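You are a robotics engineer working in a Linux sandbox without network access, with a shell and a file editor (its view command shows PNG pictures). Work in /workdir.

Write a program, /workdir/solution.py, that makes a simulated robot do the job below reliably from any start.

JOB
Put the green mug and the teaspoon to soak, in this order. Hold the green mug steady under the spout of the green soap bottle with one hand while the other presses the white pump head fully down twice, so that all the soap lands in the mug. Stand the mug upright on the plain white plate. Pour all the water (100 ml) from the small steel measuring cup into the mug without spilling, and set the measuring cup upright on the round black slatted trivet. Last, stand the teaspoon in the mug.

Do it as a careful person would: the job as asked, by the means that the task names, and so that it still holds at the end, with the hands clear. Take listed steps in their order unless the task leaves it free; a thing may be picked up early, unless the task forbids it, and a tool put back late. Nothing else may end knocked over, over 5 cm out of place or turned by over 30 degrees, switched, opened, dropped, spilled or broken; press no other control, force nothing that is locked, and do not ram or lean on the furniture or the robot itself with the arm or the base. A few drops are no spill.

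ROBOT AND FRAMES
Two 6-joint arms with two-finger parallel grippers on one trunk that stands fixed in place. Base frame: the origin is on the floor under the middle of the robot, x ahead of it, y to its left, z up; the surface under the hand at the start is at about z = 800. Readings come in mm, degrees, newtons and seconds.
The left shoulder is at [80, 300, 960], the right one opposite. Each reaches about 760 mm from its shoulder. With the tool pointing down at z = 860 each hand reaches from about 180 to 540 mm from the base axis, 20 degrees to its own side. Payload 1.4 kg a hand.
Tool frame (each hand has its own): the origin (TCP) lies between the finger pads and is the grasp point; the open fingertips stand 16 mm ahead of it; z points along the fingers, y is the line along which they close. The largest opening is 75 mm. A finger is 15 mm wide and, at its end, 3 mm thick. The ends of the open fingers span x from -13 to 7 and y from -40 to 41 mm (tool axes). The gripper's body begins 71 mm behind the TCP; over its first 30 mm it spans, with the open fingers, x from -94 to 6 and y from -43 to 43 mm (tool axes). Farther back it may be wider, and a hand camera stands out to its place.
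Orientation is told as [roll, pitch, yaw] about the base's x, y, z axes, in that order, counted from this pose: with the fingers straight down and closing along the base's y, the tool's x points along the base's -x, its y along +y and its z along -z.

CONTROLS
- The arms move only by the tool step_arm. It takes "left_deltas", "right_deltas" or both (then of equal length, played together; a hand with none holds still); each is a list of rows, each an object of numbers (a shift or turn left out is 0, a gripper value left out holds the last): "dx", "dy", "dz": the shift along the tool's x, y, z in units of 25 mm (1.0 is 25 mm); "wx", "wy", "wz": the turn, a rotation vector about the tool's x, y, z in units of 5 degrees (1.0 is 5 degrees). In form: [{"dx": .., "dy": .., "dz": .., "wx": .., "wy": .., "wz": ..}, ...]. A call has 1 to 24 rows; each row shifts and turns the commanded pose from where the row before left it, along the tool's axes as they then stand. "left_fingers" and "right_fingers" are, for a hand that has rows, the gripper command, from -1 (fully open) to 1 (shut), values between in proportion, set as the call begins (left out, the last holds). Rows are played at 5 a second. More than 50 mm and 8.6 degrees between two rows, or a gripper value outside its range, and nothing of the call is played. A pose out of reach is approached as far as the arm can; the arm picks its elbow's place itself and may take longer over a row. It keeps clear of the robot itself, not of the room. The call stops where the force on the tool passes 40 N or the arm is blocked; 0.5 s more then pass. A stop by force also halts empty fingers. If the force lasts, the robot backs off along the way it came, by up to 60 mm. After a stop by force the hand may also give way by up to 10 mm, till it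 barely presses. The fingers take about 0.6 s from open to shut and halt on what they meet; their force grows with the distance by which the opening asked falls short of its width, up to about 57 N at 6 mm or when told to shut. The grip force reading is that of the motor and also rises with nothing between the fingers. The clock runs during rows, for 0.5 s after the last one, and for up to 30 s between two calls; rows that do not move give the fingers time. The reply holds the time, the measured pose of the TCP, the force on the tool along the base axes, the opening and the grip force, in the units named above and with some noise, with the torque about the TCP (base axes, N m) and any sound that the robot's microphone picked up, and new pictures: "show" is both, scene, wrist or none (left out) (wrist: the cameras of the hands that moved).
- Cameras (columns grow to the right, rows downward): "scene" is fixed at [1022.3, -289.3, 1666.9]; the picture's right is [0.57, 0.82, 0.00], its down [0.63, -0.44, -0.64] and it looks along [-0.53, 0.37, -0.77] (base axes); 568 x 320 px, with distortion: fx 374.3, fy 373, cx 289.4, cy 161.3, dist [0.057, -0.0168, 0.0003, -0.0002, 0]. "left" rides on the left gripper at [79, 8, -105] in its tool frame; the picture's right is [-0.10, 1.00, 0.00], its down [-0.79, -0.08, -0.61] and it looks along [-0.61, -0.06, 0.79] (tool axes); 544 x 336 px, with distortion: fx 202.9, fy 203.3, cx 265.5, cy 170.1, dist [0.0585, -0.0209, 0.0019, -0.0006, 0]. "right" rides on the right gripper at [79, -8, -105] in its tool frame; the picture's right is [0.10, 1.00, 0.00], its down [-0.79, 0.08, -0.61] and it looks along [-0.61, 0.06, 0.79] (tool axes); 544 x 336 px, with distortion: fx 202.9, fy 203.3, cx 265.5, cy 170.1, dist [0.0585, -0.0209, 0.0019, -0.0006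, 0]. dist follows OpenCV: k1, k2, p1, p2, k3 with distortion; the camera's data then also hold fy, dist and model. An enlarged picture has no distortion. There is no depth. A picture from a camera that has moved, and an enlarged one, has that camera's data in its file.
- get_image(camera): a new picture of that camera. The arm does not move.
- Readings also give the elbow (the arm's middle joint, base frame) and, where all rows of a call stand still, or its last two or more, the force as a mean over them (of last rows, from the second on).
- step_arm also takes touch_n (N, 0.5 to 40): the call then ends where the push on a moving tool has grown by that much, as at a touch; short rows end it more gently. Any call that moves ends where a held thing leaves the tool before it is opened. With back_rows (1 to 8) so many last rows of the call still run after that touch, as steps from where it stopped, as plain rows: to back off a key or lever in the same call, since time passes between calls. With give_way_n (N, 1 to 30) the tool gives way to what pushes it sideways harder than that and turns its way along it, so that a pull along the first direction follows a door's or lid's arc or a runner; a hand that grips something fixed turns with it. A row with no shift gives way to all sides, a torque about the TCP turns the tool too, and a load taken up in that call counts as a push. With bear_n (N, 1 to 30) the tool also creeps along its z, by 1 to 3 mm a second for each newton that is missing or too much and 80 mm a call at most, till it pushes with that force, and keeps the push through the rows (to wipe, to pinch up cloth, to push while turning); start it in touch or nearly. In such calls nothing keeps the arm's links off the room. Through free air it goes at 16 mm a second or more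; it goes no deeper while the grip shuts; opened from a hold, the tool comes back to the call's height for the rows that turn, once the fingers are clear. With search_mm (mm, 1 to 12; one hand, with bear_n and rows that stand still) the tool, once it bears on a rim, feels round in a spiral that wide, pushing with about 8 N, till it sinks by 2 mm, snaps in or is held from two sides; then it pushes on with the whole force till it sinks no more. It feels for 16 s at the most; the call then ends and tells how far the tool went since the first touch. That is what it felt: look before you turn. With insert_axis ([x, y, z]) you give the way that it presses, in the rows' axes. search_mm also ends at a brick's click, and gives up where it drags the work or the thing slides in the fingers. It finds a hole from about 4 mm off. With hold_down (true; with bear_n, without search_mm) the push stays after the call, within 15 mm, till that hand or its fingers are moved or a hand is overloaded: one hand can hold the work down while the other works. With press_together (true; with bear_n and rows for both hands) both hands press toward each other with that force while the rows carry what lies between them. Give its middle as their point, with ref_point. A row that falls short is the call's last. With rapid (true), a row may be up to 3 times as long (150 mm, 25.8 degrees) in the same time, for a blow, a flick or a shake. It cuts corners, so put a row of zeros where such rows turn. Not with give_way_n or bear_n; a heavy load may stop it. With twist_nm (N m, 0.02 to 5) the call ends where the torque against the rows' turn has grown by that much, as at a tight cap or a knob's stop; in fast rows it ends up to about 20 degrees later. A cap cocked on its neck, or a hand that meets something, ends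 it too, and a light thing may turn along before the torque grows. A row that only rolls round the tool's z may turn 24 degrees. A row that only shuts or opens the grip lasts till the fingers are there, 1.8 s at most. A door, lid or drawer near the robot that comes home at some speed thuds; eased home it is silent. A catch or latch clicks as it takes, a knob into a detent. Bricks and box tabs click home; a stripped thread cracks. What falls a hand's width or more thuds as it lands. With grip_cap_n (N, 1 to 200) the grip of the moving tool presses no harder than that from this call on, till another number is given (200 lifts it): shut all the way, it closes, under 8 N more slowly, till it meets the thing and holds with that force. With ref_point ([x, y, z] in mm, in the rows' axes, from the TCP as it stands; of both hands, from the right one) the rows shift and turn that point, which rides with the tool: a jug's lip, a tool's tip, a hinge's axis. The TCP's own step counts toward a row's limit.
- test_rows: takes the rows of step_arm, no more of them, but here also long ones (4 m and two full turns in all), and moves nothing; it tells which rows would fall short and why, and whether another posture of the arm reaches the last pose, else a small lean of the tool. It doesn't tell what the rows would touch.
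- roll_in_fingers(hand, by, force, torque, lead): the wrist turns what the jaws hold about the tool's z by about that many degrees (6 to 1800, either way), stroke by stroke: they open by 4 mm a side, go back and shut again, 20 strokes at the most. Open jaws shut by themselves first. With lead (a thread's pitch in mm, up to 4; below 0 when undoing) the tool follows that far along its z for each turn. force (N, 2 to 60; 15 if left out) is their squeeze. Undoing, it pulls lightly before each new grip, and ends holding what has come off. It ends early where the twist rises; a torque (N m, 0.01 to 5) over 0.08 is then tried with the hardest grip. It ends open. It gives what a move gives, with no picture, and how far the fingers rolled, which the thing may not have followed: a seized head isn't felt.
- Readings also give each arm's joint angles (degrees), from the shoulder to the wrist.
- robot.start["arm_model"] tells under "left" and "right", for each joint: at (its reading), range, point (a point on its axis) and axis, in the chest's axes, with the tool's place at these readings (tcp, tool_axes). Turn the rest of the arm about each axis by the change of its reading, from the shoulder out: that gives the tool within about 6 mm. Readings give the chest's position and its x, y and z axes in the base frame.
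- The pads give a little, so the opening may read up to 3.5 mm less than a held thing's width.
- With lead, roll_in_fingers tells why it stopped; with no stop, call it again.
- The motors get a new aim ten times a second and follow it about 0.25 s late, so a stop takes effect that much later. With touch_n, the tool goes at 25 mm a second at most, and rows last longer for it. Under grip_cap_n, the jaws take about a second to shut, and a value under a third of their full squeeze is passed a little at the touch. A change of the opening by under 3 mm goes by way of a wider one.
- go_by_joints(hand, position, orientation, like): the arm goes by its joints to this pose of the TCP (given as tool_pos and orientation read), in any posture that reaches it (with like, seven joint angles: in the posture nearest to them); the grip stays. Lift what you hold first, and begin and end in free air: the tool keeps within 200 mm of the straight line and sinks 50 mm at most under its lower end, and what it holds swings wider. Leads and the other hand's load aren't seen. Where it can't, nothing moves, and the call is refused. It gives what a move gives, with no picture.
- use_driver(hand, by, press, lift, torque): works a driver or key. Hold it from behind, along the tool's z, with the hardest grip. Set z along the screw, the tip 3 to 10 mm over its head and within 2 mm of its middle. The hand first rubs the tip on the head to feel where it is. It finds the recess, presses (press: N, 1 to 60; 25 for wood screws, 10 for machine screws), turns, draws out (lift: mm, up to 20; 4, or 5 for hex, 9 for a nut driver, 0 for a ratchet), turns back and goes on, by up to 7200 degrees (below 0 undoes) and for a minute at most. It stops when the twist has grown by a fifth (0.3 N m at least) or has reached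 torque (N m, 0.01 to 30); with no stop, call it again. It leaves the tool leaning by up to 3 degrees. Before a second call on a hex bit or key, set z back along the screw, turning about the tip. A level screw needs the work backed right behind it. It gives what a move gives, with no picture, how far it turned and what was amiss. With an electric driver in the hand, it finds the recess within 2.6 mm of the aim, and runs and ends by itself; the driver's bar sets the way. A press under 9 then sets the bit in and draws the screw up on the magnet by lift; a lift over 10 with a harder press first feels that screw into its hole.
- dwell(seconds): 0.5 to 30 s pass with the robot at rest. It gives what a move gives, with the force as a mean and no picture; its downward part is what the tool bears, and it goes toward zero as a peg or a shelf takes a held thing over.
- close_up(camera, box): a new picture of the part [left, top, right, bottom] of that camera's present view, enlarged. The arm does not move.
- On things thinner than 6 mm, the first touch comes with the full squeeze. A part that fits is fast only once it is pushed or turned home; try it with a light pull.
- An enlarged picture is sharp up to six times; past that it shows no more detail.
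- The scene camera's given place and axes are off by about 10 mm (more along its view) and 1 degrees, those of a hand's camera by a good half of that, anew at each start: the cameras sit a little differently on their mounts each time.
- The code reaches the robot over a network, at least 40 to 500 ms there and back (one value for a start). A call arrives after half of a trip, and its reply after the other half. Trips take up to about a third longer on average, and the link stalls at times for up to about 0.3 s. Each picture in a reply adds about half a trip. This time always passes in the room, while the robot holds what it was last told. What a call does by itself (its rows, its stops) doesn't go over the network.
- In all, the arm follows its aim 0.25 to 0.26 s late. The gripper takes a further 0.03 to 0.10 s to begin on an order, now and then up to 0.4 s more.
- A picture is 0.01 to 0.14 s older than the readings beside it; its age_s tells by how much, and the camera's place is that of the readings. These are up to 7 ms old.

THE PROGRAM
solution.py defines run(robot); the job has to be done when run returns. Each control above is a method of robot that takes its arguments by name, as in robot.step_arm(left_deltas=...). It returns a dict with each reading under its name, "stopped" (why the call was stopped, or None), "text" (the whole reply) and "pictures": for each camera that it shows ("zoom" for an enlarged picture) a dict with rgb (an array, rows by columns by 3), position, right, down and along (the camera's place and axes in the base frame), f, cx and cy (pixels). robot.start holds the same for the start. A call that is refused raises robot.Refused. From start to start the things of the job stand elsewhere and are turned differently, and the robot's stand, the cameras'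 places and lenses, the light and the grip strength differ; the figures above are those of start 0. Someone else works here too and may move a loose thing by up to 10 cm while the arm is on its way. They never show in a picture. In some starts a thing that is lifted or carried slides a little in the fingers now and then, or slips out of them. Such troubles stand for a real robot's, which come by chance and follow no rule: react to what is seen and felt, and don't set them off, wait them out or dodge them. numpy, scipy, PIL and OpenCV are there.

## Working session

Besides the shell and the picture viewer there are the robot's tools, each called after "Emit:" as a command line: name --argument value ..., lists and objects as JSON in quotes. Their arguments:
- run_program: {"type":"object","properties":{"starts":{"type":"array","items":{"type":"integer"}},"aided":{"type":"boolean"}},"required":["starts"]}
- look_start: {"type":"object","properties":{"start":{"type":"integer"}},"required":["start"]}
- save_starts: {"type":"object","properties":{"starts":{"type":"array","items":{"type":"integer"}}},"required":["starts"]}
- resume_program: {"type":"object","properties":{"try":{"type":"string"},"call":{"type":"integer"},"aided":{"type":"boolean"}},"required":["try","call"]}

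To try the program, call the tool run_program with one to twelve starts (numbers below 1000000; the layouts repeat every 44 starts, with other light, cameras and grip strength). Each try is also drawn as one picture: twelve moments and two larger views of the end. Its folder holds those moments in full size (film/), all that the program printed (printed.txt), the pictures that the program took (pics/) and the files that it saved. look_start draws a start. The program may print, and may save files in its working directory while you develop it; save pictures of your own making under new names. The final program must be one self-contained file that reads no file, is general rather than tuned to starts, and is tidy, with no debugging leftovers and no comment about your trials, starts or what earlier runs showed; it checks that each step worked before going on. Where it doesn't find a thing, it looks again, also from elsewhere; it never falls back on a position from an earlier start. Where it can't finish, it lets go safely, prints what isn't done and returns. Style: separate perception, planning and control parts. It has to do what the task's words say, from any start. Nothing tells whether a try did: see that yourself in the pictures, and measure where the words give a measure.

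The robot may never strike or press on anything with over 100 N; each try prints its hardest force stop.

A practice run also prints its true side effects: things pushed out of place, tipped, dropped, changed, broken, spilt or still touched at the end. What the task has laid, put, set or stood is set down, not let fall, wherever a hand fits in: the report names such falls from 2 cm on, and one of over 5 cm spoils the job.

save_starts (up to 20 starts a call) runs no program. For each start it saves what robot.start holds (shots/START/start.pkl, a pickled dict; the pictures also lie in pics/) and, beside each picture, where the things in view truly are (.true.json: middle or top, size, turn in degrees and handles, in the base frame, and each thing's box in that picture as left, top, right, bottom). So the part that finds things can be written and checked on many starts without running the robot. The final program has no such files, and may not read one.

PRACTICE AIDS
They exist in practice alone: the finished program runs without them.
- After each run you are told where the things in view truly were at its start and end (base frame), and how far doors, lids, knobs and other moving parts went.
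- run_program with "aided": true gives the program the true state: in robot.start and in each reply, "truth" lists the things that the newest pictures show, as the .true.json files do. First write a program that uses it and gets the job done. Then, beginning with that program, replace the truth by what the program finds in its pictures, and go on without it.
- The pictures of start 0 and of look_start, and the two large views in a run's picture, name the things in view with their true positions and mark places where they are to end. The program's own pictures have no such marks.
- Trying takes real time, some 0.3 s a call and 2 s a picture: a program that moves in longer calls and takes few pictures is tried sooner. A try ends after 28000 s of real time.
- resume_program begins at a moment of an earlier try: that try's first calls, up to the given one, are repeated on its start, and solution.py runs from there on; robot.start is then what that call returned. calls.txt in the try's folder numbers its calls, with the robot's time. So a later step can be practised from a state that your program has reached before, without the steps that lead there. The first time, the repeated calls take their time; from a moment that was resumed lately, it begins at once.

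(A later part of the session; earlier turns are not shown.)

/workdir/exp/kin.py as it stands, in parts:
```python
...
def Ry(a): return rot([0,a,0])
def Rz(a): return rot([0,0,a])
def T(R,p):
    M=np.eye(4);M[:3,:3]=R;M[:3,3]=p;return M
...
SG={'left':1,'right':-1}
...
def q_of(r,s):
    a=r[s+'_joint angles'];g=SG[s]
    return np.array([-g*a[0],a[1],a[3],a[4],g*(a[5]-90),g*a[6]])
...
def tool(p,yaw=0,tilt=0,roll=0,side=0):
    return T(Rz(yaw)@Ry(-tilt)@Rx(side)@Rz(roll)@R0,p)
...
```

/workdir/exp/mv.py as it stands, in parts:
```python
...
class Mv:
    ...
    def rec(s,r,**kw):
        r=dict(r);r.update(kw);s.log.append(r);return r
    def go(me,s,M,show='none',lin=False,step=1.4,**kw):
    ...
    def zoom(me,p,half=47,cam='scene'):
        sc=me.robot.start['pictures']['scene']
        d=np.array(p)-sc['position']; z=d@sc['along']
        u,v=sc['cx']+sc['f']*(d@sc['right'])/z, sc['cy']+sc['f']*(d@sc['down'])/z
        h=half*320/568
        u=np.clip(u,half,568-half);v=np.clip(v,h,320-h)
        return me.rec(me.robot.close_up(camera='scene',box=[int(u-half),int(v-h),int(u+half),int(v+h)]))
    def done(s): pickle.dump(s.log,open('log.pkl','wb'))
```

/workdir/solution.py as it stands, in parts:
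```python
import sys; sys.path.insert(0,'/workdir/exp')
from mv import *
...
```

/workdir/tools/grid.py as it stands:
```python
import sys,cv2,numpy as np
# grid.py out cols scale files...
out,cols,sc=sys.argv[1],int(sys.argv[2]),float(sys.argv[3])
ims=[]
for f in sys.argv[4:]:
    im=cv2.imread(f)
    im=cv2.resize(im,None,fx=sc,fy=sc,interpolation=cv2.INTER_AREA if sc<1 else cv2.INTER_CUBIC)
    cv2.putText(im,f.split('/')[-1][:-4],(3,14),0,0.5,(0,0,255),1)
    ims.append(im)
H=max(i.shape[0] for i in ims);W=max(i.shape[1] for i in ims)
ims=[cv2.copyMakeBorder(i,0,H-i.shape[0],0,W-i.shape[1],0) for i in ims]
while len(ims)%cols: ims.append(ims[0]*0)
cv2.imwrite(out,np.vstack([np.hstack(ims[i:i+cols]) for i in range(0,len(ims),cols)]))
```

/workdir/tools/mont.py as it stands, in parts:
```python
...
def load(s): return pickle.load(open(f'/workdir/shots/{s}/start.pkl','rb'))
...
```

```bash
cd /workdir; ls -d runs/*; stat -c '%y %n' runs/00[78]*/{solution.py,log.pkl}; cat runs/007*/out.txt
```

```text
runs/004_start21
runs/005_start21
runs/006_start21
runs/007_start21
runs/007_start3
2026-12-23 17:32:14.003320948 +0000 runs/007_start21/solution.py
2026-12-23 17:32:14.801906903 +0000 runs/007_start3/solution.py
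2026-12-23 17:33:56.699274975 +0000 runs/007_start21/log.pkl
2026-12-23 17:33:43.611275563 +0000 runs/007_start3/log.pkl
1 left 3 t 1.3 real 1.2 p [394.1 301.  973.4] dp [-0.3  0.9 -6.6] dq [ 0.2  0.9  0.4 -0.2 -0.1 -0.2] F [-1.3, -0.3, -3.5] w 75.1 0.0 
2 right 3 t 2.8 real 1.1 p [ 395.8 -300.   974.4] dp [-2.1  0.4 -5.6] dq [ 0.1  0.3  1.  -0.4 -0.  -0.1] F [-4.8, 0.3, -3.1] w 75.1 0.0 
3 right 6 t 4.8 real 1.6 p [ 329.7 -300.9 1100.2] dp [-0.3 -0.9  0.2] dq [-0.3  0.1 -0.2  0.3  0.3  0.4] F [2.5, 1.5, 4.0] w 75.1 0.1 
4 left 5 t 7.0 real 1.7 p [ 401.3  199.4 1078.3] dp [ 1.3 -0.6 -1.7] dq [ 0.3  0.7 -0.5  0.3 -0.9 -0.4] F [5.0, -1.0, 4.1] w 75.1 0.0 
5 left 3 t 8.4 real 2.0 p [ 416.2  245.6 1140.1] dp [-0.4  0.8  0.5] dq [-0.  -0.4  0.5 -0.4  0.5  0.4] F [-5.8, 0.2, -7.1] w 75.1 0.0 
6 left 6 t 10.7 real 2.1 p [ 482.   102.  1035.4] dp [0.3 2.6 4.7] dq [ 0.1 -0.3 -0.7  0.7  0.6 -0.3] F [5.6, -1.4, 3.7] w 75.1 0.1 
7 left 6 t 12.9 real 2.3 p [ 370.3  233.6 1083.7] dp [ 4.  -2.2 -0.4] dq [ 0.   0.4 -0.2 -0.7 -0.5  0.3] F [0.0, -1.7, -0.4] w 75.1 0.1 
8 left 3 t 14.5 real 1.8 p [ 340.6  225.6 1121.5] dp [ 1.2  0.7 -1.1] dq [-0.2  0.7 -0.7  0.6  0.4 -0.6] F [3.5, -1.7, 5.0] w 75.1 0.0 
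9 left 7 t 17.0 real 2.5 p [ 336.2  177.8 1086.3] dp [-1.   0.7  2.4] dq [-0.1 -0.3 -0.5  0.5  0.4 -0.3] F [3.8, -0.1, 4.4] w 75.1 0.0 
10 left 4 t 18.8 real 2.4 p [ 281.   233.1 1059.8] dp [ 2.6 -0.9  1.1] dq [ 0.1  0.5 -0.6 -0.  -0.4  0.2] F [1.6, -1.1, 1.8] w 75.1 0.1 
11 left 3 t 20.4 real 2.3 p [ 335.4  162.9 1035.8] dp [-1.6  0.4  4.5] dq [ 0.2 -0.6 -0.3  0.4 -0.5 -0.3] F [-0.1, 0.7, 2.3] w 75.1 0.0 
12 left 4 t 22.2 real 2.2 p [ 294.3  183.3 1069.5] dp [ 0.2 -0.4 -2. ] dq [ 0.2  0.3  0.2 -0.  -0.4  0.2] F [-3.4, 2.8, -5.3] w 75.1 0.0 
13 left 4 t 24.0 real 2.4 p [ 291.6   70.7 1071.1] dp [ 0.2  0.8 -0.4] dq [-0.1  0.4 -0.6  0.8  0.5  0.1] F [0.5, -0.4, 0.1] w 75.1 0.1 
14 left 4 t 25.8 real 2.4 p [ 345.6  121.1 1055.4] dp [-1.4 -2.1  0.5] dq [-0.2  0.4 -0.6  0.7 -0.4  0.4] F [0.0, -1.0, 1.9] w 75.1 0.0 
15 left 3 t 27.5 real 1.8 p [ 367.4  135.8 1075.9] dp [-1.3  0.2 -0.6] dq [-0.2 -0.4  0.5 -0.2  0.2  0.2] F [-2.9, 0.6, -3.6] w 75.1 0.1 
16 left 3 t 29.1 real 1.7 p [ 411.6  193.6 1033.6] dp [-2.7 -2.6  3.4] dq [-0.2 -0.4 -0.4  0.7 -0.5  0.4] F [0.8, -1.7, 3.3] w 75.1 0.1 
17 left 5 t 31.1 real 2.5 p [ 401.   176.2 1045.1] dp [ 0.6 -0.6 -0.4] dq [-0.2  0.5 -0.6  0.5  0.5  0.5] F [1.2, -2.0, 1.0] w 75.1 0.1 
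18 left 3 t 32.8 real 2.0 p [ 354.3  143.3 1092.7] dp [-0.9 -0.2 -0.9] dq [ 0.2 -0.4  0.5 -0.2 -0.8 -0.7] F [-2.6, 4.0, -5.3] w 75.1 0.0 
19 left 5 t 34.7 real 2.8 p [ 294.6  179.6 1038.3] dp [ 2.1 -1.1  3.3] dq [ 0.4 -0.6 -0.4 -0.6 -0.6 -0.7] F [1.2, 0.3, 2.2] w 75.1 0.1 
20 left 5 t 36.8 real 2.4 p [ 329.4   74.2 1055.6] dp [-2.6  3.7 -1.6] dq [ 0.2 -0.6  0.4  0.7 -0.7  0.4] F [-0.8, 4.4, -1.8] w 75.1 0.1 
21 left 3 t 38.4 real 2.2 p [ 353.5   88.4 1084.3] dp [-2.9 -0.8 -1.3] dq [-0.3 -0.5  0.7 -0.2 -0.4 -0.1] F [-2.5, 4.8, -4.6] w 75.1 0.1 
22 left 5 t 40.5 real 2.4 p [ 371.7  103.8 1075.2] dp [-0.3 -0.2 -0.1] dq [-0.1  0.4 -0.6  0.7  0.1  0.4] F [2.0, -3.6, 0.7] w 75.1 0.0 
23 left 4 t 42.3 real 2.4 p [ 349.1   97.1 1060.6] dp [-0.4 -0.8 -0.7] dq [-0.   0.1 -0.1  0.2 -0.4 -0.3] F [4.1, -3.8, 2.8] w 75.1 0.1 
24 left 6 t 44.6 real 3.0 p [ 289.6  218.3 1092.6] dp [ 0.1 -0.8 -2.2] dq [-0.3  0.1  0.4 -0.3  0.2  0.3] F [-2.7, -0.2, -5.6] w 75.1 0.1 
25 left 5 t 46.8 real 2.1 p [ 371.9  110.6 1074.9] dp [-2.5  1.2  0.4] dq [ 0.1 -0.5  0.4  0.1 -0.5  0.4] F [1.5, -0.3, 0.5] w 75.1 0.1 
26 left 5 t 48.8 real 2.1 p [ 515.4  128.8 1052.9] dp [-4.4  0.4 -0.2] dq [-0.1 -0.5  0.4  0.8 -0.7  0.3] F [-8.9, 6.2, -5.3] w 75.1 0.2 
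27 left 7 t 51.3 real 2.2 p [ 531.2  228.3 1083.8] dp [ 1.8  1.9 -8.4] dq [ 0.1  0.8  0.4 -0.2  0.4  0.3] F [6.1, -0.1, 2.2] w 75.1 0.1 
28 left 11 t 54.6 real 3.1 p [ 488.   110.2 1065.3] dp [-1.9  0.6  5.2] dq [ 0.1 -0.9  0.3 -0.1 -0.6 -0.2] F [0.2, 0.6, 1.3] w 75.1 0.0 
29 left 5 t 56.7 real 2.3 p [ 353.7  101.2 1092.4] dp [ 2.7 -2.3 -0.7] dq [ 0.2  0.5 -0.4 -0.5 -0.4 -0.5] F [0.3, -1.5, 0.7] w 75.1 0.0 
30 left 3 t 58.3 real 1.8 p [ 284.2  140.5 1145.5] dp [ 1.6 -2.  -2.4] dq [-0.   0.4  0.2 -0.3 -0.1  0.3] F [3.3, -2.3, 2.9] w 75.1 0.0 
31 left 11 t 61.7 real 2.9 p [ 473.5   94.7 1084.7] dp [-2.7  1.   5.8] dq [-0.1 -0.6 -0.6  0.9  0.3 -0.3] F [3.7, -1.7, 4.7] w 75.1 0.0 
32 left 3 t 63.4 real 1.6 p [ 433.8   64.6 1074.5] dp [-2.3  0.3  2.1] dq [ 0.1 -1.   1.1 -0.8 -0.5 -0.6] F [-6.8, 5.1, -5.2] w 75.1 0.1 
33 left 2 t 64.8 real 1.5 p [ 456.5   42.6 1045. ] dp [-3.1  1.6  2.5] dq [-0.2 -1.   0.9 -0.   0.5  0.5] F [-10.6, 4.5, -5.6] w 75.1 0.0 
34 left 3 t 66.4 real 1.4 p [ 530.    56.3 1061. ] dp [-6.1  1.5  1.4] dq [ 0.  -1.   0.9  0.5 -0.5 -0.6] F [-5.6, 2.2, -3.8] w 75.1 0.1 
35 left 5 t 68.4 real 1.8 p [ 427.5   21.3 1083.3] dp [ 3.5 -0.2 -7.1] dq [ 0.   0.7  0.3 -0.4  0.5  0.6] F [3.1, -1.4, 1.3] w 75.1 0.0 
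36 left 4 t 70.5 real 1.9 p [ 509.2   80.9 1035.5] dp [-5.   2.8 -5.8] dq [0.1 0.4 0.1 1.7 0.3 0.2] F [-8.7, 1.9, -3.8] w 75.1 0.1 
37 left 6 t 72.7 real 1.7 p [ 370.3  111.8 1121.9] dp [ 0.1 -0.1  4.2] dq [ 0.4 -0.8  0.5 -1.1 -0.8 -0.6] F [0.0, 1.7, 0.7] w 75.1 0.2 
38 left 3 t 74.3 real 1.4 p [ 437.1  129.1 1063.9] dp [-1.2  0.5  7.1] dq [-0.1 -0.6 -0.8  0.9  0.4  0.6] F [-1.3, -0.3, 1.8] w 75.1 0.0 
39 left 8 t 76.9 real 2.3 p [ 392.    90.7 1046.4] dp [0.5 0.  5.2] dq [-0.1 -0.5 -0.6  0.2  0.4 -0.5] F [0.6, 0.1, 1.6] w 75.1 0.1 
40 left 13 t 80.5 real 2.9 p [ 360.4  212.7 1064.5] dp [ 0.3 -2.  -2.8] dq [-0.2  0.4  0.2 -0.2 -0.3  0.4] F [2.2, -1.0, -0.2] w 75.1 0.1 
41 left 4 t 82.3 real 1.4 p [ 398.1  200.5 1079.4] dp [-1.9  0.5 -0.6] dq [ 0.3 -0.5  0.7 -0.2 -0.7 -0. ] F [-4.8, 2.3, -4.5] w 75.1 0.1 
42 left 4 t 84.0 real 1.1 p [ 398.3  102.  1002.5] dp [-1.7  2.   2.5] dq [ 0.1 -1.   0.8 -0.3  0.1  0.4] F [-3.7, 2.7, -2.3] w 75.1 0.0 
43 left 1 t 85.1 real 0.7 p [ 399.   101.3 1004.2] dp [-1.   1.3  2.2] dq [ 0.1 -0.7  0.6 -0.2  0.1  0.4] F [-4.8, 2.1, -2.4] w 75.1 0.2 
44 left 1 t 86.2 real 0.8 p [ 399.   101.5 1005.9] dp [-1.   1.5  1.9] dq [ 0.1 -0.8  0.7 -0.3  0.1  0.3] F [-4.3, 2.3, -3.1] w 75.1 0.1 
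45 left 1 t 87.3 real 1.1 p [ 399.2  101.5 1008.2] dp [-0.8  1.5  2.2] dq [ 0.1 -0.7  0.5 -0.2  0.1  0.3] F [-4.0, 2.2, -3.2] w 75.1 0.1 
46 left 1 t 88.3 real 0.7 p [ 399.2  101.7 1009.8] dp [-0.8  1.7  1.8] dq [ 0.2 -0.8  0.7 -0.3  0.1  0.2] F [-4.1, 2.6, -3.0] w 75.1 0.0 
47 left 1 t 89.3 real 0.7 p [ 399.3  101.4 1012.1] dp [-0.7  1.4  2.1] dq [ 0.1 -0.7  0.5 -0.2  0.1  0.3] F [-2.9, 1.8, -1.6] w 75.1 0.1 
48 left 1 t 90.4 real 0.6 p [ 399.5  101.6 1012.1] dp [-0.5  1.6  4.1] dq [ 0.2 -0.6 -0.1  0.3  0.1  0.2] F [-1.6, 1.3, -1.5] w 75.1 0.2 
49 left 1 t 91.5 real 0.7 p [ 399.5  101.2 1011.2] dp [-0.5  1.2  5.2] dq [ 0.1 -0.4 -0.5  0.6  0.1  0.2] F [1.0, -0.8, 2.8] w 75.1 0.1 
50 left 1 t 92.5 real 0.9 p [ 399.1  101.8 1007.9] dp [-0.9  1.8  3.9] dq [ 0.2 -0.4 -0.4  0.6  0.1  0.2] F [0.9, 0.1, 1.5] w 75.1 0.0 
51 left 1 t 93.6 real 0.7 p [ 399.3  101.7 1005.7] dp [-0.7  1.7  3.7] dq [ 0.2 -0.3 -0.4  0.6  0.1  0.2] F [2.0, -1.4, 2.4] w 75.1 0.1 
52 left 1 t 94.7 real 0.7 p [ 398.8  101.4 1003. ] dp [-1.2  1.4  3. ] dq [ 0.  -0.3 -0.2  0.6  0.2  0.2] F [-1.9, 1.4, -1.0] w 75.1 0.1 
53 left 1 t 95.7 real 0.7 p [ 399.2  102.6 1002.9] dp [-0.8  0.6  2.9] dq [-0.  -0.  -0.7  0.8  0.2  0.3] F [0.6, -0.8, 1.6] w 75.1 0.1 
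54 left 1 t 96.7 real 0.7 p [ 399.1  104.2 1000.9] dp [-0.9  0.2  0.9] dq [-0.1  0.1 -0.4  0.6  0.2  0.3] F [6.4, -5.1, 3.5] w 75.1 0.1 
55 left 1 t 97.8 real 1.0 p [399.4 106.  998.8] dp [-0.6  0.  -1.2] dq [-0.1  0.5 -0.4  0.6  0.2  0.3] F [4.7, -2.9, 2.5] w 75.1 0.0 
56 left 1 t 98.8 real 0.7 p [399.4 107.6 997.7] dp [-0.6 -0.4 -2.3] dq [-0.1  0.7 -0.5  0.6  0.2  0.4] F [4.8, -3.2, 2.4] w 75.1 0.0 
57 left 1 t 99.9 real 0.8 p [399.2 107.4 997.7] dp [-0.8  1.4 -2.3] dq [ 0.1  0.4 -0.1  0.5  0.1  0.1] F [3.5, -2.4, 1.0] w 75.1 0.0 
58 left 1 t 101.0 real 0.8 p [398.7 106.3 998. ] dp [-1.3  2.3 -2. ] dq [ 0.2  0.2  0.1  0.5  0.1 -0.1] F [1.3, -1.3, -0.3] w 75.1 0.1 
59 left 1 t 102.0 real 0.9 p [398.5 105.8 998.2] dp [-1.5  3.8 -1.8] dq [ 0.3 -0.   0.4  0.4  0.  -0.3] F [-2.0, 1.5, -2.6] w 75.1 0.1 
60 left 1 t 103.1 real 1.1 p [398.6 103.6 999.7] dp [-1.4  3.6 -0.3] dq [ 0.3 -0.3  0.5  0.2 -0.  -0.4] F [-3.7, 1.3, -2.2] w 75.1 0.0 
1 left 3 t 1.2 real 1.2 p [396.5 296.3 975.4] dp [-1.2 -1.3 -4.6] dq [-0.2  0.4  0.6 -0.2  0.   0. ] F [0.1, -0.1, -2.5] w 75.0 0.1 
2 right 3 t 2.4 real 0.9 p [ 391.9 -299.3  973.2] dp [-2.1 -0.3 -6.8] dq [-0.1  0.4  1.2 -0.6 -0.  -0. ] F [-0.9, -0.3, -2.5] w 75.0 0.1 
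3 right 6 t 4.1 real 1.4 p [ 328.5 -300.3 1100. ] dp [-1.5 -0.3  0. ] dq [-0.1 -0.2  0.1  0.2 -0.  -0. ] F [1.8, 0.3, 3.3] w 75.0 0.1 
4 left 5 t 6.0 real 1.4 p [ 399.9  201.5 1080.6] dp [-0.1  1.5  0.6] dq [ 0.4  0.5 -0.8  0.9 -0.5 -0.5] F [0.2, 0.1, -0.9] w 75.0 0.0 
5 left 3 t 7.2 real 1.8 p [ 415.   244.3 1139.3] dp [-1.6 -0.5 -0.3] dq [-0.2 -1.1  1.6 -1.   0.4  0.3] F [-6.1, -1.0, -7.0] w 75.0 0.0 
6 left 6 t 9.1 real 2.0 p [ 483.2  102.2 1037.9] dp [1.5 2.8 7.2] dq [ 0.2 -0.6 -0.6  0.2  0.3 -0.5] F [-3.2, 2.2, -0.9] w 75.0 0.1 
7 left 6 t 11.0 real 2.2 p [ 369.2  232.1 1083.6] dp [ 2.9 -3.7 -0.5] dq [-0.4  0.9 -0.9  0.1 -0.2  0.5] F [3.4, -1.4, 2.8] w 75.0 0.1 
8 left 3 t 12.3 real 1.6 p [ 341.3  223.6 1122.5] dp [ 1.9 -1.3 -0.1] dq [-0.4  0.7 -0.7  0.2  0.4 -0.1] F [4.1, 0.5, 5.2] w 75.0 0.1 
9 left 7 t 14.4 real 2.1 p [ 335.8  176.5 1086.8] dp [-1.4 -0.6  2.9] dq [-0.4 -0.4 -0.4  0.3  0.5 -0.2] F [-3.1, -1.8, -2.7] w 75.0 0.1 
10 left 4 t 15.8 real 1.7 p [ 279.9  234.9 1058.3] dp [ 1.5  0.9 -0.4] dq [ 0.6  0.2  0.  -0.2 -0.4  0. ] F [1.1, 0.9, 0.5] w 75.0 0.0 
11 left 3 t 17.0 real 1.8 p [ 336.   163.7 1033.6] dp [-1.   1.2  2.3] dq [ 0.2 -0.8  0.3 -0.2 -0.2 -0.1] F [0.0, 0.1, 1.3] w 75.0 0.0 
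12 left 4 t 18.4 real 1.7 p [ 295.6  183.1 1066.8] dp [ 1.5 -0.6 -4.7] dq [ 0.3  0.7  0.4 -0.3 -0.4  0.1] F [1.7, 0.0, -1.4] w 75.0 0.0 
13 left 4 t 19.9 real 1.8 p [ 292.7   70.4 1070.8] dp [ 1.3  0.5 -0.7] dq [ 0.   0.4 -0.4  0.4  0.4 -0.1] F [4.0, -2.8, 4.8] w 75.0 0.2 
14 left 4 t 21.3 real 2.0 p [ 345.4  121.  1054.3] dp [-1.6 -2.2 -0.6] dq [-0.4  0.5 -0.5  0.7 -0.1  0.4] F [0.8, -1.6, 1.8] w 75.0 0.1 
15 left 3 t 22.5 real 1.7 p [ 366.5  135.  1074.7] dp [-2.2 -0.6 -1.8] dq [-0.2 -0.5  1.  -0.5  0.1  0.4] F [-5.2, 2.7, -6.1] w 75.0 0.0 
16 left 3 t 23.7 real 1.9 p [ 415.5  191.7 1033.3] dp [ 1.2 -4.5  3.1] dq [-0.5  0.1 -0.6 -0.1 -0.1  0.5] F [2.4, -2.2, 3.7] w 75.0 0.0 
17 left 5 t 25.6 real 2.3 p [ 401.   176.3 1043.4] dp [ 0.6 -0.5 -2.1] dq [-0.2  0.4 -0.  -0.   0.4  0.3] F [4.0, -2.3, 2.5] w 75.0 0.0 
18 left 3 t 26.9 real 1.6 p [ 355.6  145.4 1093. ] dp [ 0.4  1.9 -0.6] dq [ 0.5 -0.3  0.4 -0.2 -0.6 -0.6] F [-3.0, 5.1, -5.3] w 75.0 0.1 
19 left 5 t 28.6 real 2.0 p [ 294.1  179.4 1038.7] dp [ 1.6 -1.3  3.7] dq [ 0.3 -0.4 -0.6 -0.2 -0.4 -0.3] F [2.5, -1.3, 2.9] w 75.0 0.0 
20 left 5 t 30.3 real 2.2 p [ 330.6   74.2 1055.8] dp [-1.4  3.7 -1.4] dq [ 0.3 -0.4  0.5  0.4 -0.2  0.6] F [-1.4, 3.8, -2.3] w 75.0 0.0 
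21 left 3 t 31.5 real 2.0 p [ 353.8   87.5 1084.4] dp [-2.6 -1.7 -1.2] dq [-0.5 -0.5  0.9 -0.6 -0.2 -0.3] F [-2.5, 3.1, -4.5] w 75.0 0.0 
22 left 5 t 33.1 real 2.0 p [ 371.3  103.1 1074.6] dp [-0.7 -0.9 -0.7] dq [-0.3  0.4 -0.4  0.4  0.4  0.5] F [2.6, -5.9, 3.4] w 75.0 0.0 
23 left 4 t 34.5 real 1.7 p [ 350.4   97.5 1061.5] dp [ 0.9 -0.4  0.2] dq [ 0.3  0.3 -0.5  0.7 -0.6 -0.5] F [2.3, -2.5, 3.2] w 75.0 0.0 
24 left 6 t 36.4 real 2.1 p [ 291.7  218.4 1090.9] dp [ 2.2 -0.7 -3.9] dq [-0.1  0.4  0.7 -0.7  0.3  0.1] F [-1.0, 0.7, -5.1] w 75.0 0.0 
25 left 5 t 38.0 real 2.1 p [ 373.1  111.8 1074.6] dp [-1.3  2.4  0.1] dq [ 0.4 -0.9  1.  -0.5 -0.5  0.4] F [-4.7, 5.9, -5.2] w 75.0 0.1 
26 left 5 t 39.6 real 2.2 p [ 515.7  127.8 1056.4] dp [-4.1 -0.6  3.3] dq [-0.2 -0.8  0.2  0.6 -0.7  0.2] F [-9.1, 5.4, -4.8] w 75.0 0.0 
27 left 7 t 41.6 real 3.0 p [ 531.1  226.6 1087. ] dp [ 1.7  0.2 -5.2] dq [-0.1  0.4  0.5 -0.5  0.4  0.2] F [9.9, -1.0, 6.7] w 75.0 0.0 
28 left 11 t 44.5 real 2.6 p [ 488.5  112.  1064.1] dp [-1.4  2.4  4. ] dq [ 0.3 -0.3 -0.5  0.7 -0.4 -0.3] F [4.6, -2.5, 3.9] w 75.0 0.0 
29 left 5 t 46.1 real 1.7 p [ 353.2  102.3 1093.1] dp [ 2.2 -1.2 -0. ] dq [ 0.2  0.7 -0.9  0.3 -0.3 -0.2] F [5.3, -4.5, 4.9] w 75.0 0.1 
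30 left 3 t 47.3 real 1.6 p [ 284.8  141.  1147.7] dp [ 2.2 -1.5 -0.2] dq [ 0.2  1.2 -1.3  0.7 -0.2  0.1] F [-1.1, -0.5, -3.7] w 75.0 0.0 
31 left 11 t 50.1 real 3.0 p [ 474.1   94.1 1085.2] dp [-2.1  0.4  6.3] dq [-0.2 -0.7 -0.4  0.5  0.5 -0.5] F [0.4, -1.9, 4.0] w 75.0 0.1 
32 left 3 t 51.3 real 1.5 p [ 434.4   65.4 1074.4] dp [-1.7  1.1  2. ] dq [ 0.1 -0.6  0.4 -0.1 -0.2 -0.2] F [-4.6, 4.6, -4.9] w 75.0 0.1 
33 left 2 t 52.4 real 1.4 p [ 457.    40.3 1046.4] dp [-2.6 -0.7  3.9] dq [-0.3 -0.8  0.5 -0.1  0.2  0.4] F [-7.0, 2.8, -5.6] w 75.0 0.1 
34 left 3 t 53.6 real 1.4 p [ 530.2   53.7 1059.6] dp [-5.9 -1.1  0. ] dq [-0.4 -1.1  1.6 -0.3 -0.1 -0.3] F [-9.7, 3.9, -5.4] w 75.0 0.0 
35 left 5 t 55.2 real 1.7 p [ 427.2   21.8 1085.9] dp [ 3.2  0.3 -4.5] dq [ 0.1  1.1 -1.   0.7  0.3  0.7] F [-4.1, 2.9, -5.0] w 75.0 0.0 
36 left 4 t 56.7 real 1.7 p [ 519.1   73.9 1048.7] dp [ 4.9 -4.2  7.4] dq [-0.4  0.4 -2.2 -0.5  0.5  0.5] F [-3.7, 0.4, -1.8] w 75.0 0.1 
37 left 6 t 58.5 real 2.0 p [ 369.9  111.5 1119.7] dp [-0.3 -0.4  2. ] dq [ 0.2  0.2 -0.7  0.5 -0.5 -0.2] F [2.7, -0.7, 2.6] w 75.0 0.0 
38 left 3 t 59.8 real 1.3 p [ 435.   128.3 1063.4] dp [-3.3 -0.3  6.6] dq [-0.3 -1.1  0.   0.3  0.4  0.3] F [-1.3, -1.5, 3.5] w 75.0 0.0 
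39 left 8 t 62.0 real 2.0 p [ 392.1   89.4 1046.5] dp [ 0.6 -1.3  5.3] dq [-0.3 -0.6 -0.3 -0.4  0.5 -0.2] F [-0.5, -0.9, 2.6] w 75.0 0.2 
40 left 13 t 65.3 real 2.7 p [ 360.1  212.9 1067.8] dp [ 0.  -1.8  0.5] dq [-0.2  0.4 -0.5  0.4 -0.3 -0. ] F [1.1, -1.5, 0.8] w 75.0 0.1 
41 left 4 t 66.7 real 1.0 p [ 397.5  200.2 1080.8] dp [-2.5  0.2  0.8] dq [ 0.  -0.8  0.7 -0.2 -0.1  0.4] F [-5.8, 2.4, -5.3] w 75.0 0.0 
42 left 4 t 68.2 real 1.1 p [ 397.6  101.9 1001.4] dp [-2.4  1.9  1.4] dq [-0.1 -1.1  1.3 -0.6  0.5  0.6] F [-8.2, 3.8, -4.6] w 75.0 0.1 
43 left 1 t 69.0 real 0.8 p [ 398.   101.3 1003.8] dp [-2.   1.3  1.8] dq [-0.1 -0.9  0.8 -0.3  0.4  0.4] F [-8.0, 5.5, -4.1] w 75.0 0.0 
44 left 1 t 69.8 real 0.5 p [ 398.3  101.7 1006.1] dp [-1.7  1.7  2.1] dq [-0.  -0.9  0.9 -0.3  0.4  0.3] F [-3.8, 3.0, -2.7] w 75.0 0.0 
45 left 1 t 70.5 real 0.5 p [ 399.2  101.3 1007.4] dp [-0.8  1.3  1.4] dq [-0.  -0.6  0.6 -0.3  0.4  0.3] F [-4.2, 2.8, -3.2] w 75.0 0.2 
46 left 1 t 71.3 real 0.5 p [ 398.6  102.1 1008.7] dp [-1.4  2.1  0.7] dq [ 0.  -0.7  0.8 -0.2  0.4  0.3] F [-7.6, 4.7, -4.5] w 75.0 0.2 
47 left 1 t 72.1 real 0.5 p [ 398.7  101.7 1011.3] dp [-1.3  1.7  1.3] dq [-0.  -0.8  0.8 -0.4  0.4  0.3] F [-5.6, 3.6, -4.5] w 75.0 0.0 
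48 left 1 t 72.9 real 0.5 p [ 398.8  101.6 1011.4] dp [-1.2  1.6  3.4] dq [-0.  -0.6  0.1  0.2  0.4  0.3] F [-2.1, 1.6, 0.2] w 75.0 0.0 
49 left 1 t 73.9 real 0.6 p [ 399.4  101.1 1011.1] dp [-0.6  1.1  5.1] dq [-0.  -0.6 -0.3  0.4  0.4  0.3] F [1.2, 0.0, 2.0] w 75.0 0.0 
50 left 1 t 74.7 real 0.8 p [ 399.2  101.1 1009.1] dp [-0.8  1.1  5.1] dq [-0.1 -0.5 -0.4  0.5  0.4  0.3] F [-0.6, -0.5, 1.1] w 75.0 0.1 
51 left 1 t 75.4 real 0.5 p [ 399.7  101.3 1006.5] dp [-0.3  1.3  4.5] dq [ 0.  -0.4 -0.5  0.6  0.4  0.3] F [0.7, -0.5, 2.2] w 75.0 0.0 
52 left 1 t 76.2 real 0.6 p [ 399.6  100.9 1003.2] dp [-0.4  0.9  3.2] dq [-0.  -0.3 -0.3  0.4  0.4  0.2] F [1.8, -1.6, 2.3] w 75.0 0.0 
53 left 1 t 77.0 real 0.7 p [ 399.9  102.4 1002.4] dp [-0.1  0.4  2.4] dq [-0.1 -0.1 -0.4  0.4  0.5  0.2] F [1.9, -2.0, 2.0] w 75.0 0.1 
54 left 1 t 77.8 real 0.6 p [398.7 103.7 998.9] dp [-1.3 -0.3 -1.1] dq [-0.3  0.1  0.   0.2  0.5  0.4] F [3.0, -2.4, 1.6] w 75.0 0.1 
55 left 1 t 78.5 real 0.6 p [398.5 104.2 998.4] dp [-1.5 -1.8 -1.6] dq [-0.6  0.5 -0.4  0.5  0.6  0.5] F [4.4, -2.2, 2.0] w 75.0 0.1 
56 left 1 t 79.3 real 0.5 p [398.8 106.5 996.9] dp [-1.2 -1.5 -3.1] dq [-0.4  0.6 -0.1  0.3  0.3  0.4] F [2.2, -2.2, 0.5] w 75.0 0.0 
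57 left 1 t 80.1 real 0.8 p [398.7 106.4 996.8] dp [-1.3  0.4 -3.2] dq [-0.1  0.3  0.3  0.1  0.3  0.2] F [2.8, -1.7, -0.1] w 75.0 0.1 
58 left 1 t 80.9 real 0.5 p [398.3 105.3 997.1] dp [-1.7  1.3 -2.9] dq [-0.   0.1  0.5  0.1  0.2  0. ] F [0.1, 0.8, -1.7] w 75.0 0.0 
59 left 1 t 81.9 real 0.6 p [398.3 104.3 997.6] dp [-1.7  2.3 -2.4] dq [ 0.1 -0.2  0.8 -0.1  0.2 -0.2] F [-2.5, 1.6, -2.2] w 75.0 0.0 
60 left 1 t 82.7 real 0.5 p [ 399.4  102.8 1000.1] dp [-0.6  2.8  0.1] dq [ 0.3 -0.4  0.5 -0.   0.  -0.3] F [-3.0, 3.3, -2.2] w 75.0 0.1 
```

```bash
cd /workdir; cat > exp/cam.py <<'E'
import numpy as np,cv2
from kin import *
class Cam:
    def __init__(s,p):
        s.rgb=p['rgb'];R=np.array([p['right'],p['down'],p['along']],float).T
        u,_,vt=np.linalg.svd(R);s.R=u@vt;s.p=np.array(p['position'],float)
        s.f=p['f'];s.fy=p.get('fy',p['f']);s.cx=p['cx'];s.cy=p['cy'];s.d=np.array(p.get('dist',[0]*5),float)
    def proj(s,P,R=None,p=None):
        c=(np.asarray(P,float)-(s.p if p is None else p))@(s.R if R is None else R)
        z=np.maximum(c[...,2],1);x=c[...,0]/z;y=c[...,1]/z;r2=np.minimum(x*x+y*y,3.0);k1,k2,p1,p2,k3=s.d
        k=1+r2*(k1+r2*k2)
        return np.stack([s.cx+s.f*(x*k+2*p1*x*y+p2*(r2+2*x*x)),s.cy+s.fy*(y*k+p1*(r2+2*y*y)+2*p2*x*y)],-1)
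    def ray(s,uv):
        uv=np.asarray(uv,float).reshape(-1,1,2)
        n=cv2.undistortPoints(uv,np.array([[s.f,0,s.cx],[0,s.fy,s.cy],[0,0,1]]),s.d).reshape(-1,2)
        return np.c_[n,np.ones(len(n))]@s.R.T
    def onz(s,uv,z):
        r=s.ray(uv);return s.p+r*((z-s.p[2])/r[:,2])[:,None]
def circ(c,r,z,n=72):
    a=np.linspace(0,2*np.pi,n,endpoint=False);return np.c_[c[0]+r*np.cos(a),c[1]+r*np.sin(a),np.full(n,z)]
def circles(truth):
    t={x['name']:x for x in truth};C=[]
    def ax(n,off):
        a=np.radians(t[n]['yaw']);return np.array(t[n]['centre'][:2])-off*np.array([np.cos(a),np.sin(a)])
    if 'mug' in t: C+=[(ax('mug',19),39,895),(ax('mug',19),39,802)]
    if 'measuring cup' in t: C+=[(ax('measuring cup',43.5),39,852)]
    if 'trivet' in t: C+=[(ax('trivet',0),90,815)]
    if 'side plate' in t: C+=[(ax('side plate',0),100,820)]
    if 'soap bottle' in t: C+=[(ax('soap bottle',0),40,803),(ax('soap bottle',0),16,974)]
    return C
E
cat > exp/ov.py <<'E'
import sys;sys.path.insert(0,'/workdir/exp')
from cam import *
import pickle
L=pickle.load(open(sys.argv[1]+'/log.pkl','rb'));ims=[]
for i in map(int,sys.argv[2:]):
    r=L[i];c=Cam(r['pictures'][r['side']]);im=c.rgb[...,::-1].copy()
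    for cc in circles(L[0]['truth']):
        for u in c.proj(circ(*cc)):
            if abs(u).max()<2000: cv2.circle(im,(int(u[0]),int(u[1])),1,(0,0,255),-1)
    cv2.putText(im,f"{i} {np.round(q_of(r,r['side'])).astype(int)}",(3,14),0,0.5,(255,0,0),1);ims.append(im)
cv2.imwrite('/workdir/view/a.png',np.vstack([np.hstack(ims[i:i+3]) for i in range(0,len(ims),3)]))
E
python3 exp/ov.py runs/007_start21 5 7 10 13 16 19 22 25 28
```

```text
(no output)
```

View /workdir/view/a.png

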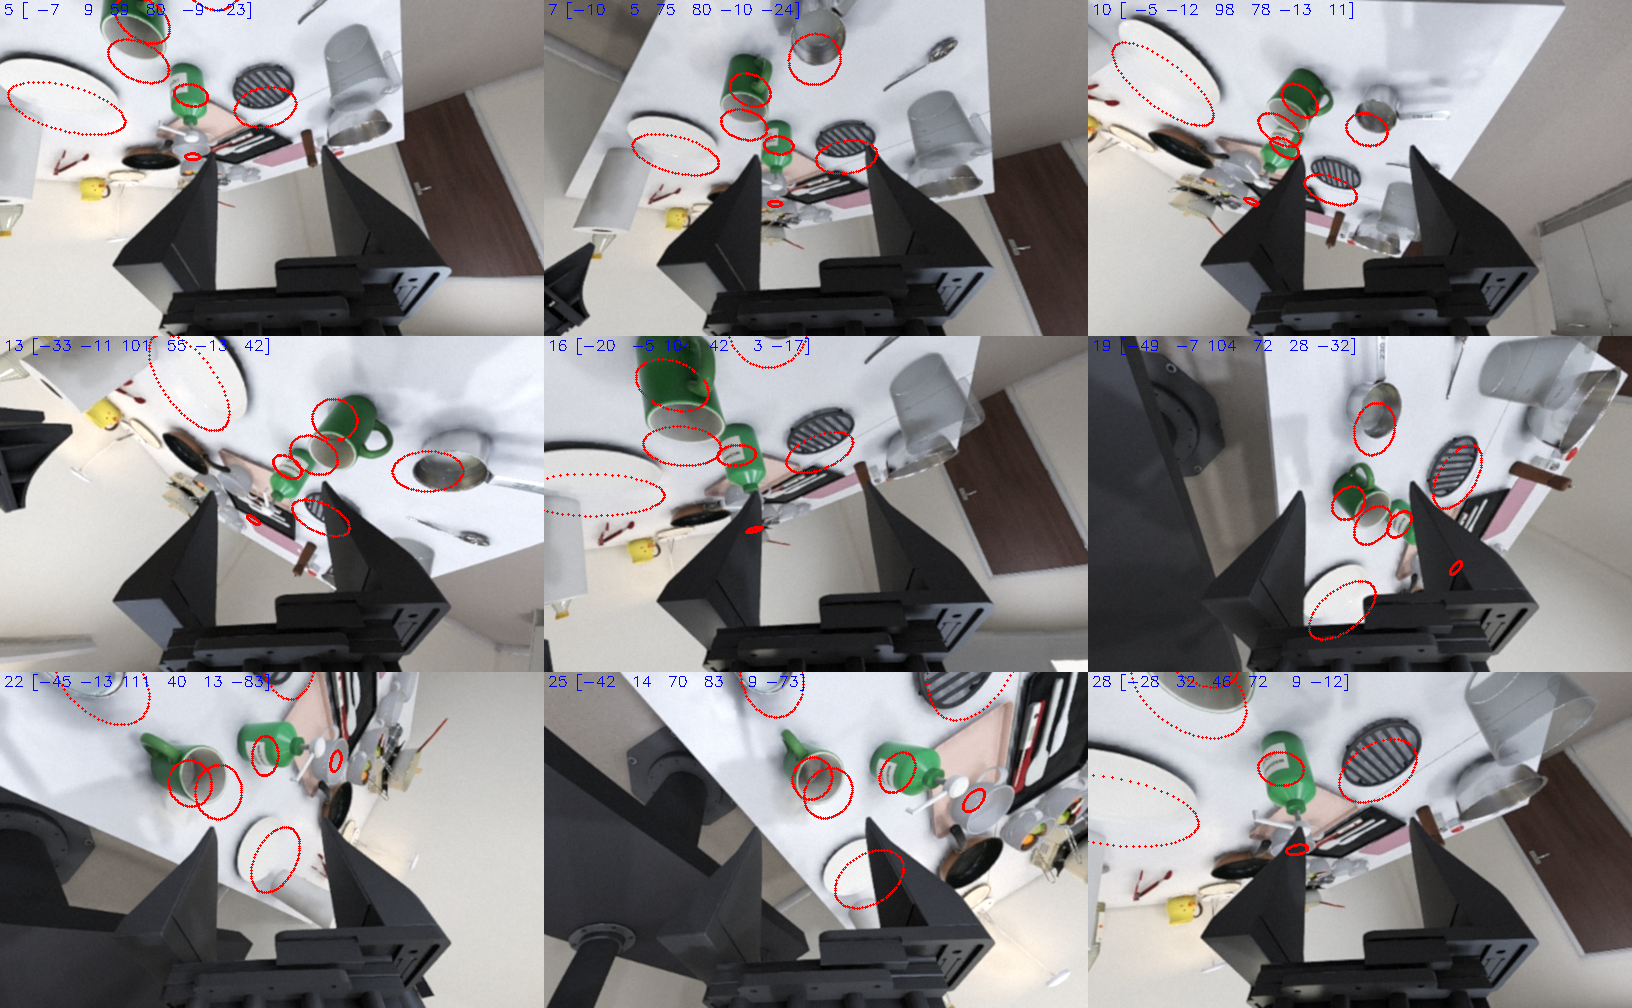

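```bash
cd /workdir; cat > solution.py <<'E'
import sys; sys.path.insert(0,'/workdir/exp')
from mv import *
from cam import *
def run(robot):
    m=Mv(robot)
    tr={t['name']:np.array(t['centre']) for t in robot.start['truth']}
    for s in SG:
        M=m.cmd[s].copy();M[2,3]=980;m.go(s,M,lin=True)
    m.go('right',tool([330,-300,1100],0,40))
    s='left'
    sc=Cam(robot.start['pictures']['scene'])
    m.go(s,tool([450,200,1100],-10,60))
    p=np.array([620,100,1100.])
    v=p-[100,0,0]-sc.p;v/=np.linalg.norm(v)
    z=np.array([1.,0,0]);z-=v*(z@v);z/=np.linalg.norm(z)
    for x,f in [(np.cross(-v,z),-1),(v,-1),(v,1),(-v,1),(np.cross(v,z),1)]:
        R=np.array([x,np.cross(z,x),z]).T
        r=m.go(s,T(R,p),left_fingers=f)
        if r is None: continue
        r=m.go(s,T(R,p),left_fingers=f,show='wrist')
        m.zoom(p-z*130,85);m.zoom(p-z*50,47)
    m.go(s,tool([450,200,1100],-10,60),left_fingers=-1)
    def look(p,yaw,tilt,roll,tg):
        r=m.go(s,tool([p[0],p[1],1050],yaw,max(tilt,30),roll))
        r=m.go(s,tool(p,yaw,tilt,roll),show='wrist',lin=True)
        if r is None: return
        c=Cam(r['pictures'][s]);c.R=Rz(yaw)@Ry(-5)@Rz(-yaw)@c.R
        for n,off,size in tg:
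            q=tr[n]+off;u,v=c.proj(q);h=max(46,size*203/((q-c.p)@c.R[:,2]));k=h*336/544
            u=np.clip(u,h,544-h);v=np.clip(v,k,336-k)
            m.rec(robot.close_up(camera=s,box=[int(u-h),int(v-k),int(u+h),int(v+k)]),name=n)
        m.go(s,tool([p[0],p[1],1050],yaw,max(tilt,30),roll),lin=True)
    look([340,230,885],-10,40,0,[('measuring cup',0,100),('mug',0,110)])
    look([350,100,885],-30,40,0,[('measuring cup',0,100),('mug',0,110),('side plate',0,130)])
    look([570,300,850],0,45,0,[('teaspoon',0,85),('trivet',0,120)])
    look([570,290,900],0,10,0,[('teaspoon',0,100)])
    look([560,110,1000],-60,45,0,[('soap pump',0,90),('soap bottle',[0,0,20],160)])
    look([420,250,940],-10,0,0,[('measuring cup',0,110)])
    m.done()
E
```

```text
(no output)
```

Emit:
run_program --starts '[21]' --aided true

```text
start 21: the program ran to its end; ended at 59 s after 42 calls; force stops 0; side effects: none; picture: runs/008_start21/film.png
truly, at the start (base frame, mm): mug middle [420.0, 62.0, 847.0], turned 97.0 degrees; soap pump middle [569.0, -50.0, 965.0], slid to -0.0 (shut 0.0, open 13.0); side plate middle [417.0, -276.0, 810.0], turned -165.0 degrees; measuring cup middle [426.0, 239.0, 826.0], turned 103.0 degrees; trivet middle [751.0, 61.0, 809.0], turned 178.0 degrees; teaspoon middle [629.0, 291.0, 807.0], turned 102.0 degrees; kitchen roll middle [370.0, -500.0, 915.0], turned 90.0 degrees; soap bottle middle [580.0, -50.0, 866.0], turned 0.0 degrees; plastic cup middle [773.0, -274.0, 841.0], turned 65.0 degrees; measuring jug middle [780.0, 300.0, 872.0], turned 50.0 degrees; small tray middle [767.0, -224.0, 810.0], turned 90.0 degrees; frying pan middle [736.0, -466.0, 840.0], turned 109.0 degrees
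truly, at the end (base frame, mm): mug middle [420.0, 62.0, 847.0], turned 97.0 degrees; soap pump middle [569.0, -50.0, 965.0], slid to -0.0 (shut 0.0, open 13.0); side plate middle [417.0, -276.0, 810.0], turned -165.0 degrees; measuring cup middle [426.0, 239.0, 826.0], turned 103.0 degrees; trivet middle [751.0, 61.0, 809.0], turned 178.0 degrees; teaspoon middle [629.0, 291.0, 807.0], turned 102.0 degrees; kitchen roll middle [370.0, -500.0, 915.0], turned 90.0 degrees; soap bottle middle [580.0, -50.0, 866.0], turned 0.0 degrees; measuring jug middle [780.0, 300.0, 872.0], turned 50.0 degrees
truly, parts that move: soap pump slides from 0 (shut) to 13 (open) mm: -0 at the start, -0 to -0 on the way, -0 at the end
```

```bash
cd /workdir; grep unreach runs/008*/out.txt; ls runs/008*/pics/*.png | xargs -n1 basename | tr '\n' ' '
```

```text
unreachable [ 620.  100. 1100.] [ -30.    31.8  100.4  -43.1   29.2 -137.4]
unreachable [ 620.  100. 1100.] [-22.7  26.4 108.3 -45.6  21.9 132.7]
unreachable [ 570.  290. 1050.] None
unreachable [570. 290. 900.] None
000_left.png 000_right.png 000_scene.png 007_left.png 008_zoom.png 009_zoom.png 012_left.png 013_zoom.png 014_zoom.png 017_left.png 018_zoom.png 019_zoom.png 023_left.png 024_zoom.png 025_zoom.png 029_left.png 030_zoom.png 031_zoom.png 032_zoom.png 036_left.png 038_zoom.png 039_zoom.png 043_left.png 044_zoom.png 045_zoom.png 049_left.png 050_zoom.png 
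```

```bash
cd /workdir; P=runs/008_start21/pics; python3 tools/grid.py view/a.png 3 1 $P/008_zoom.png $P/013_zoom.png $P/018_zoom.png $P/009_zoom.png $P/014_zoom.png $P/019_zoom.png $P/007_left.png $P/023_left.png $P/049_left.png;  python3 tools/grid.py view/b.png 3 1 $P/02[45]_zoom.png $P/03[01289]_zoom.png $P/04[4]_zoom.png $P/050_zoom.png
```

```text
(no output)
```

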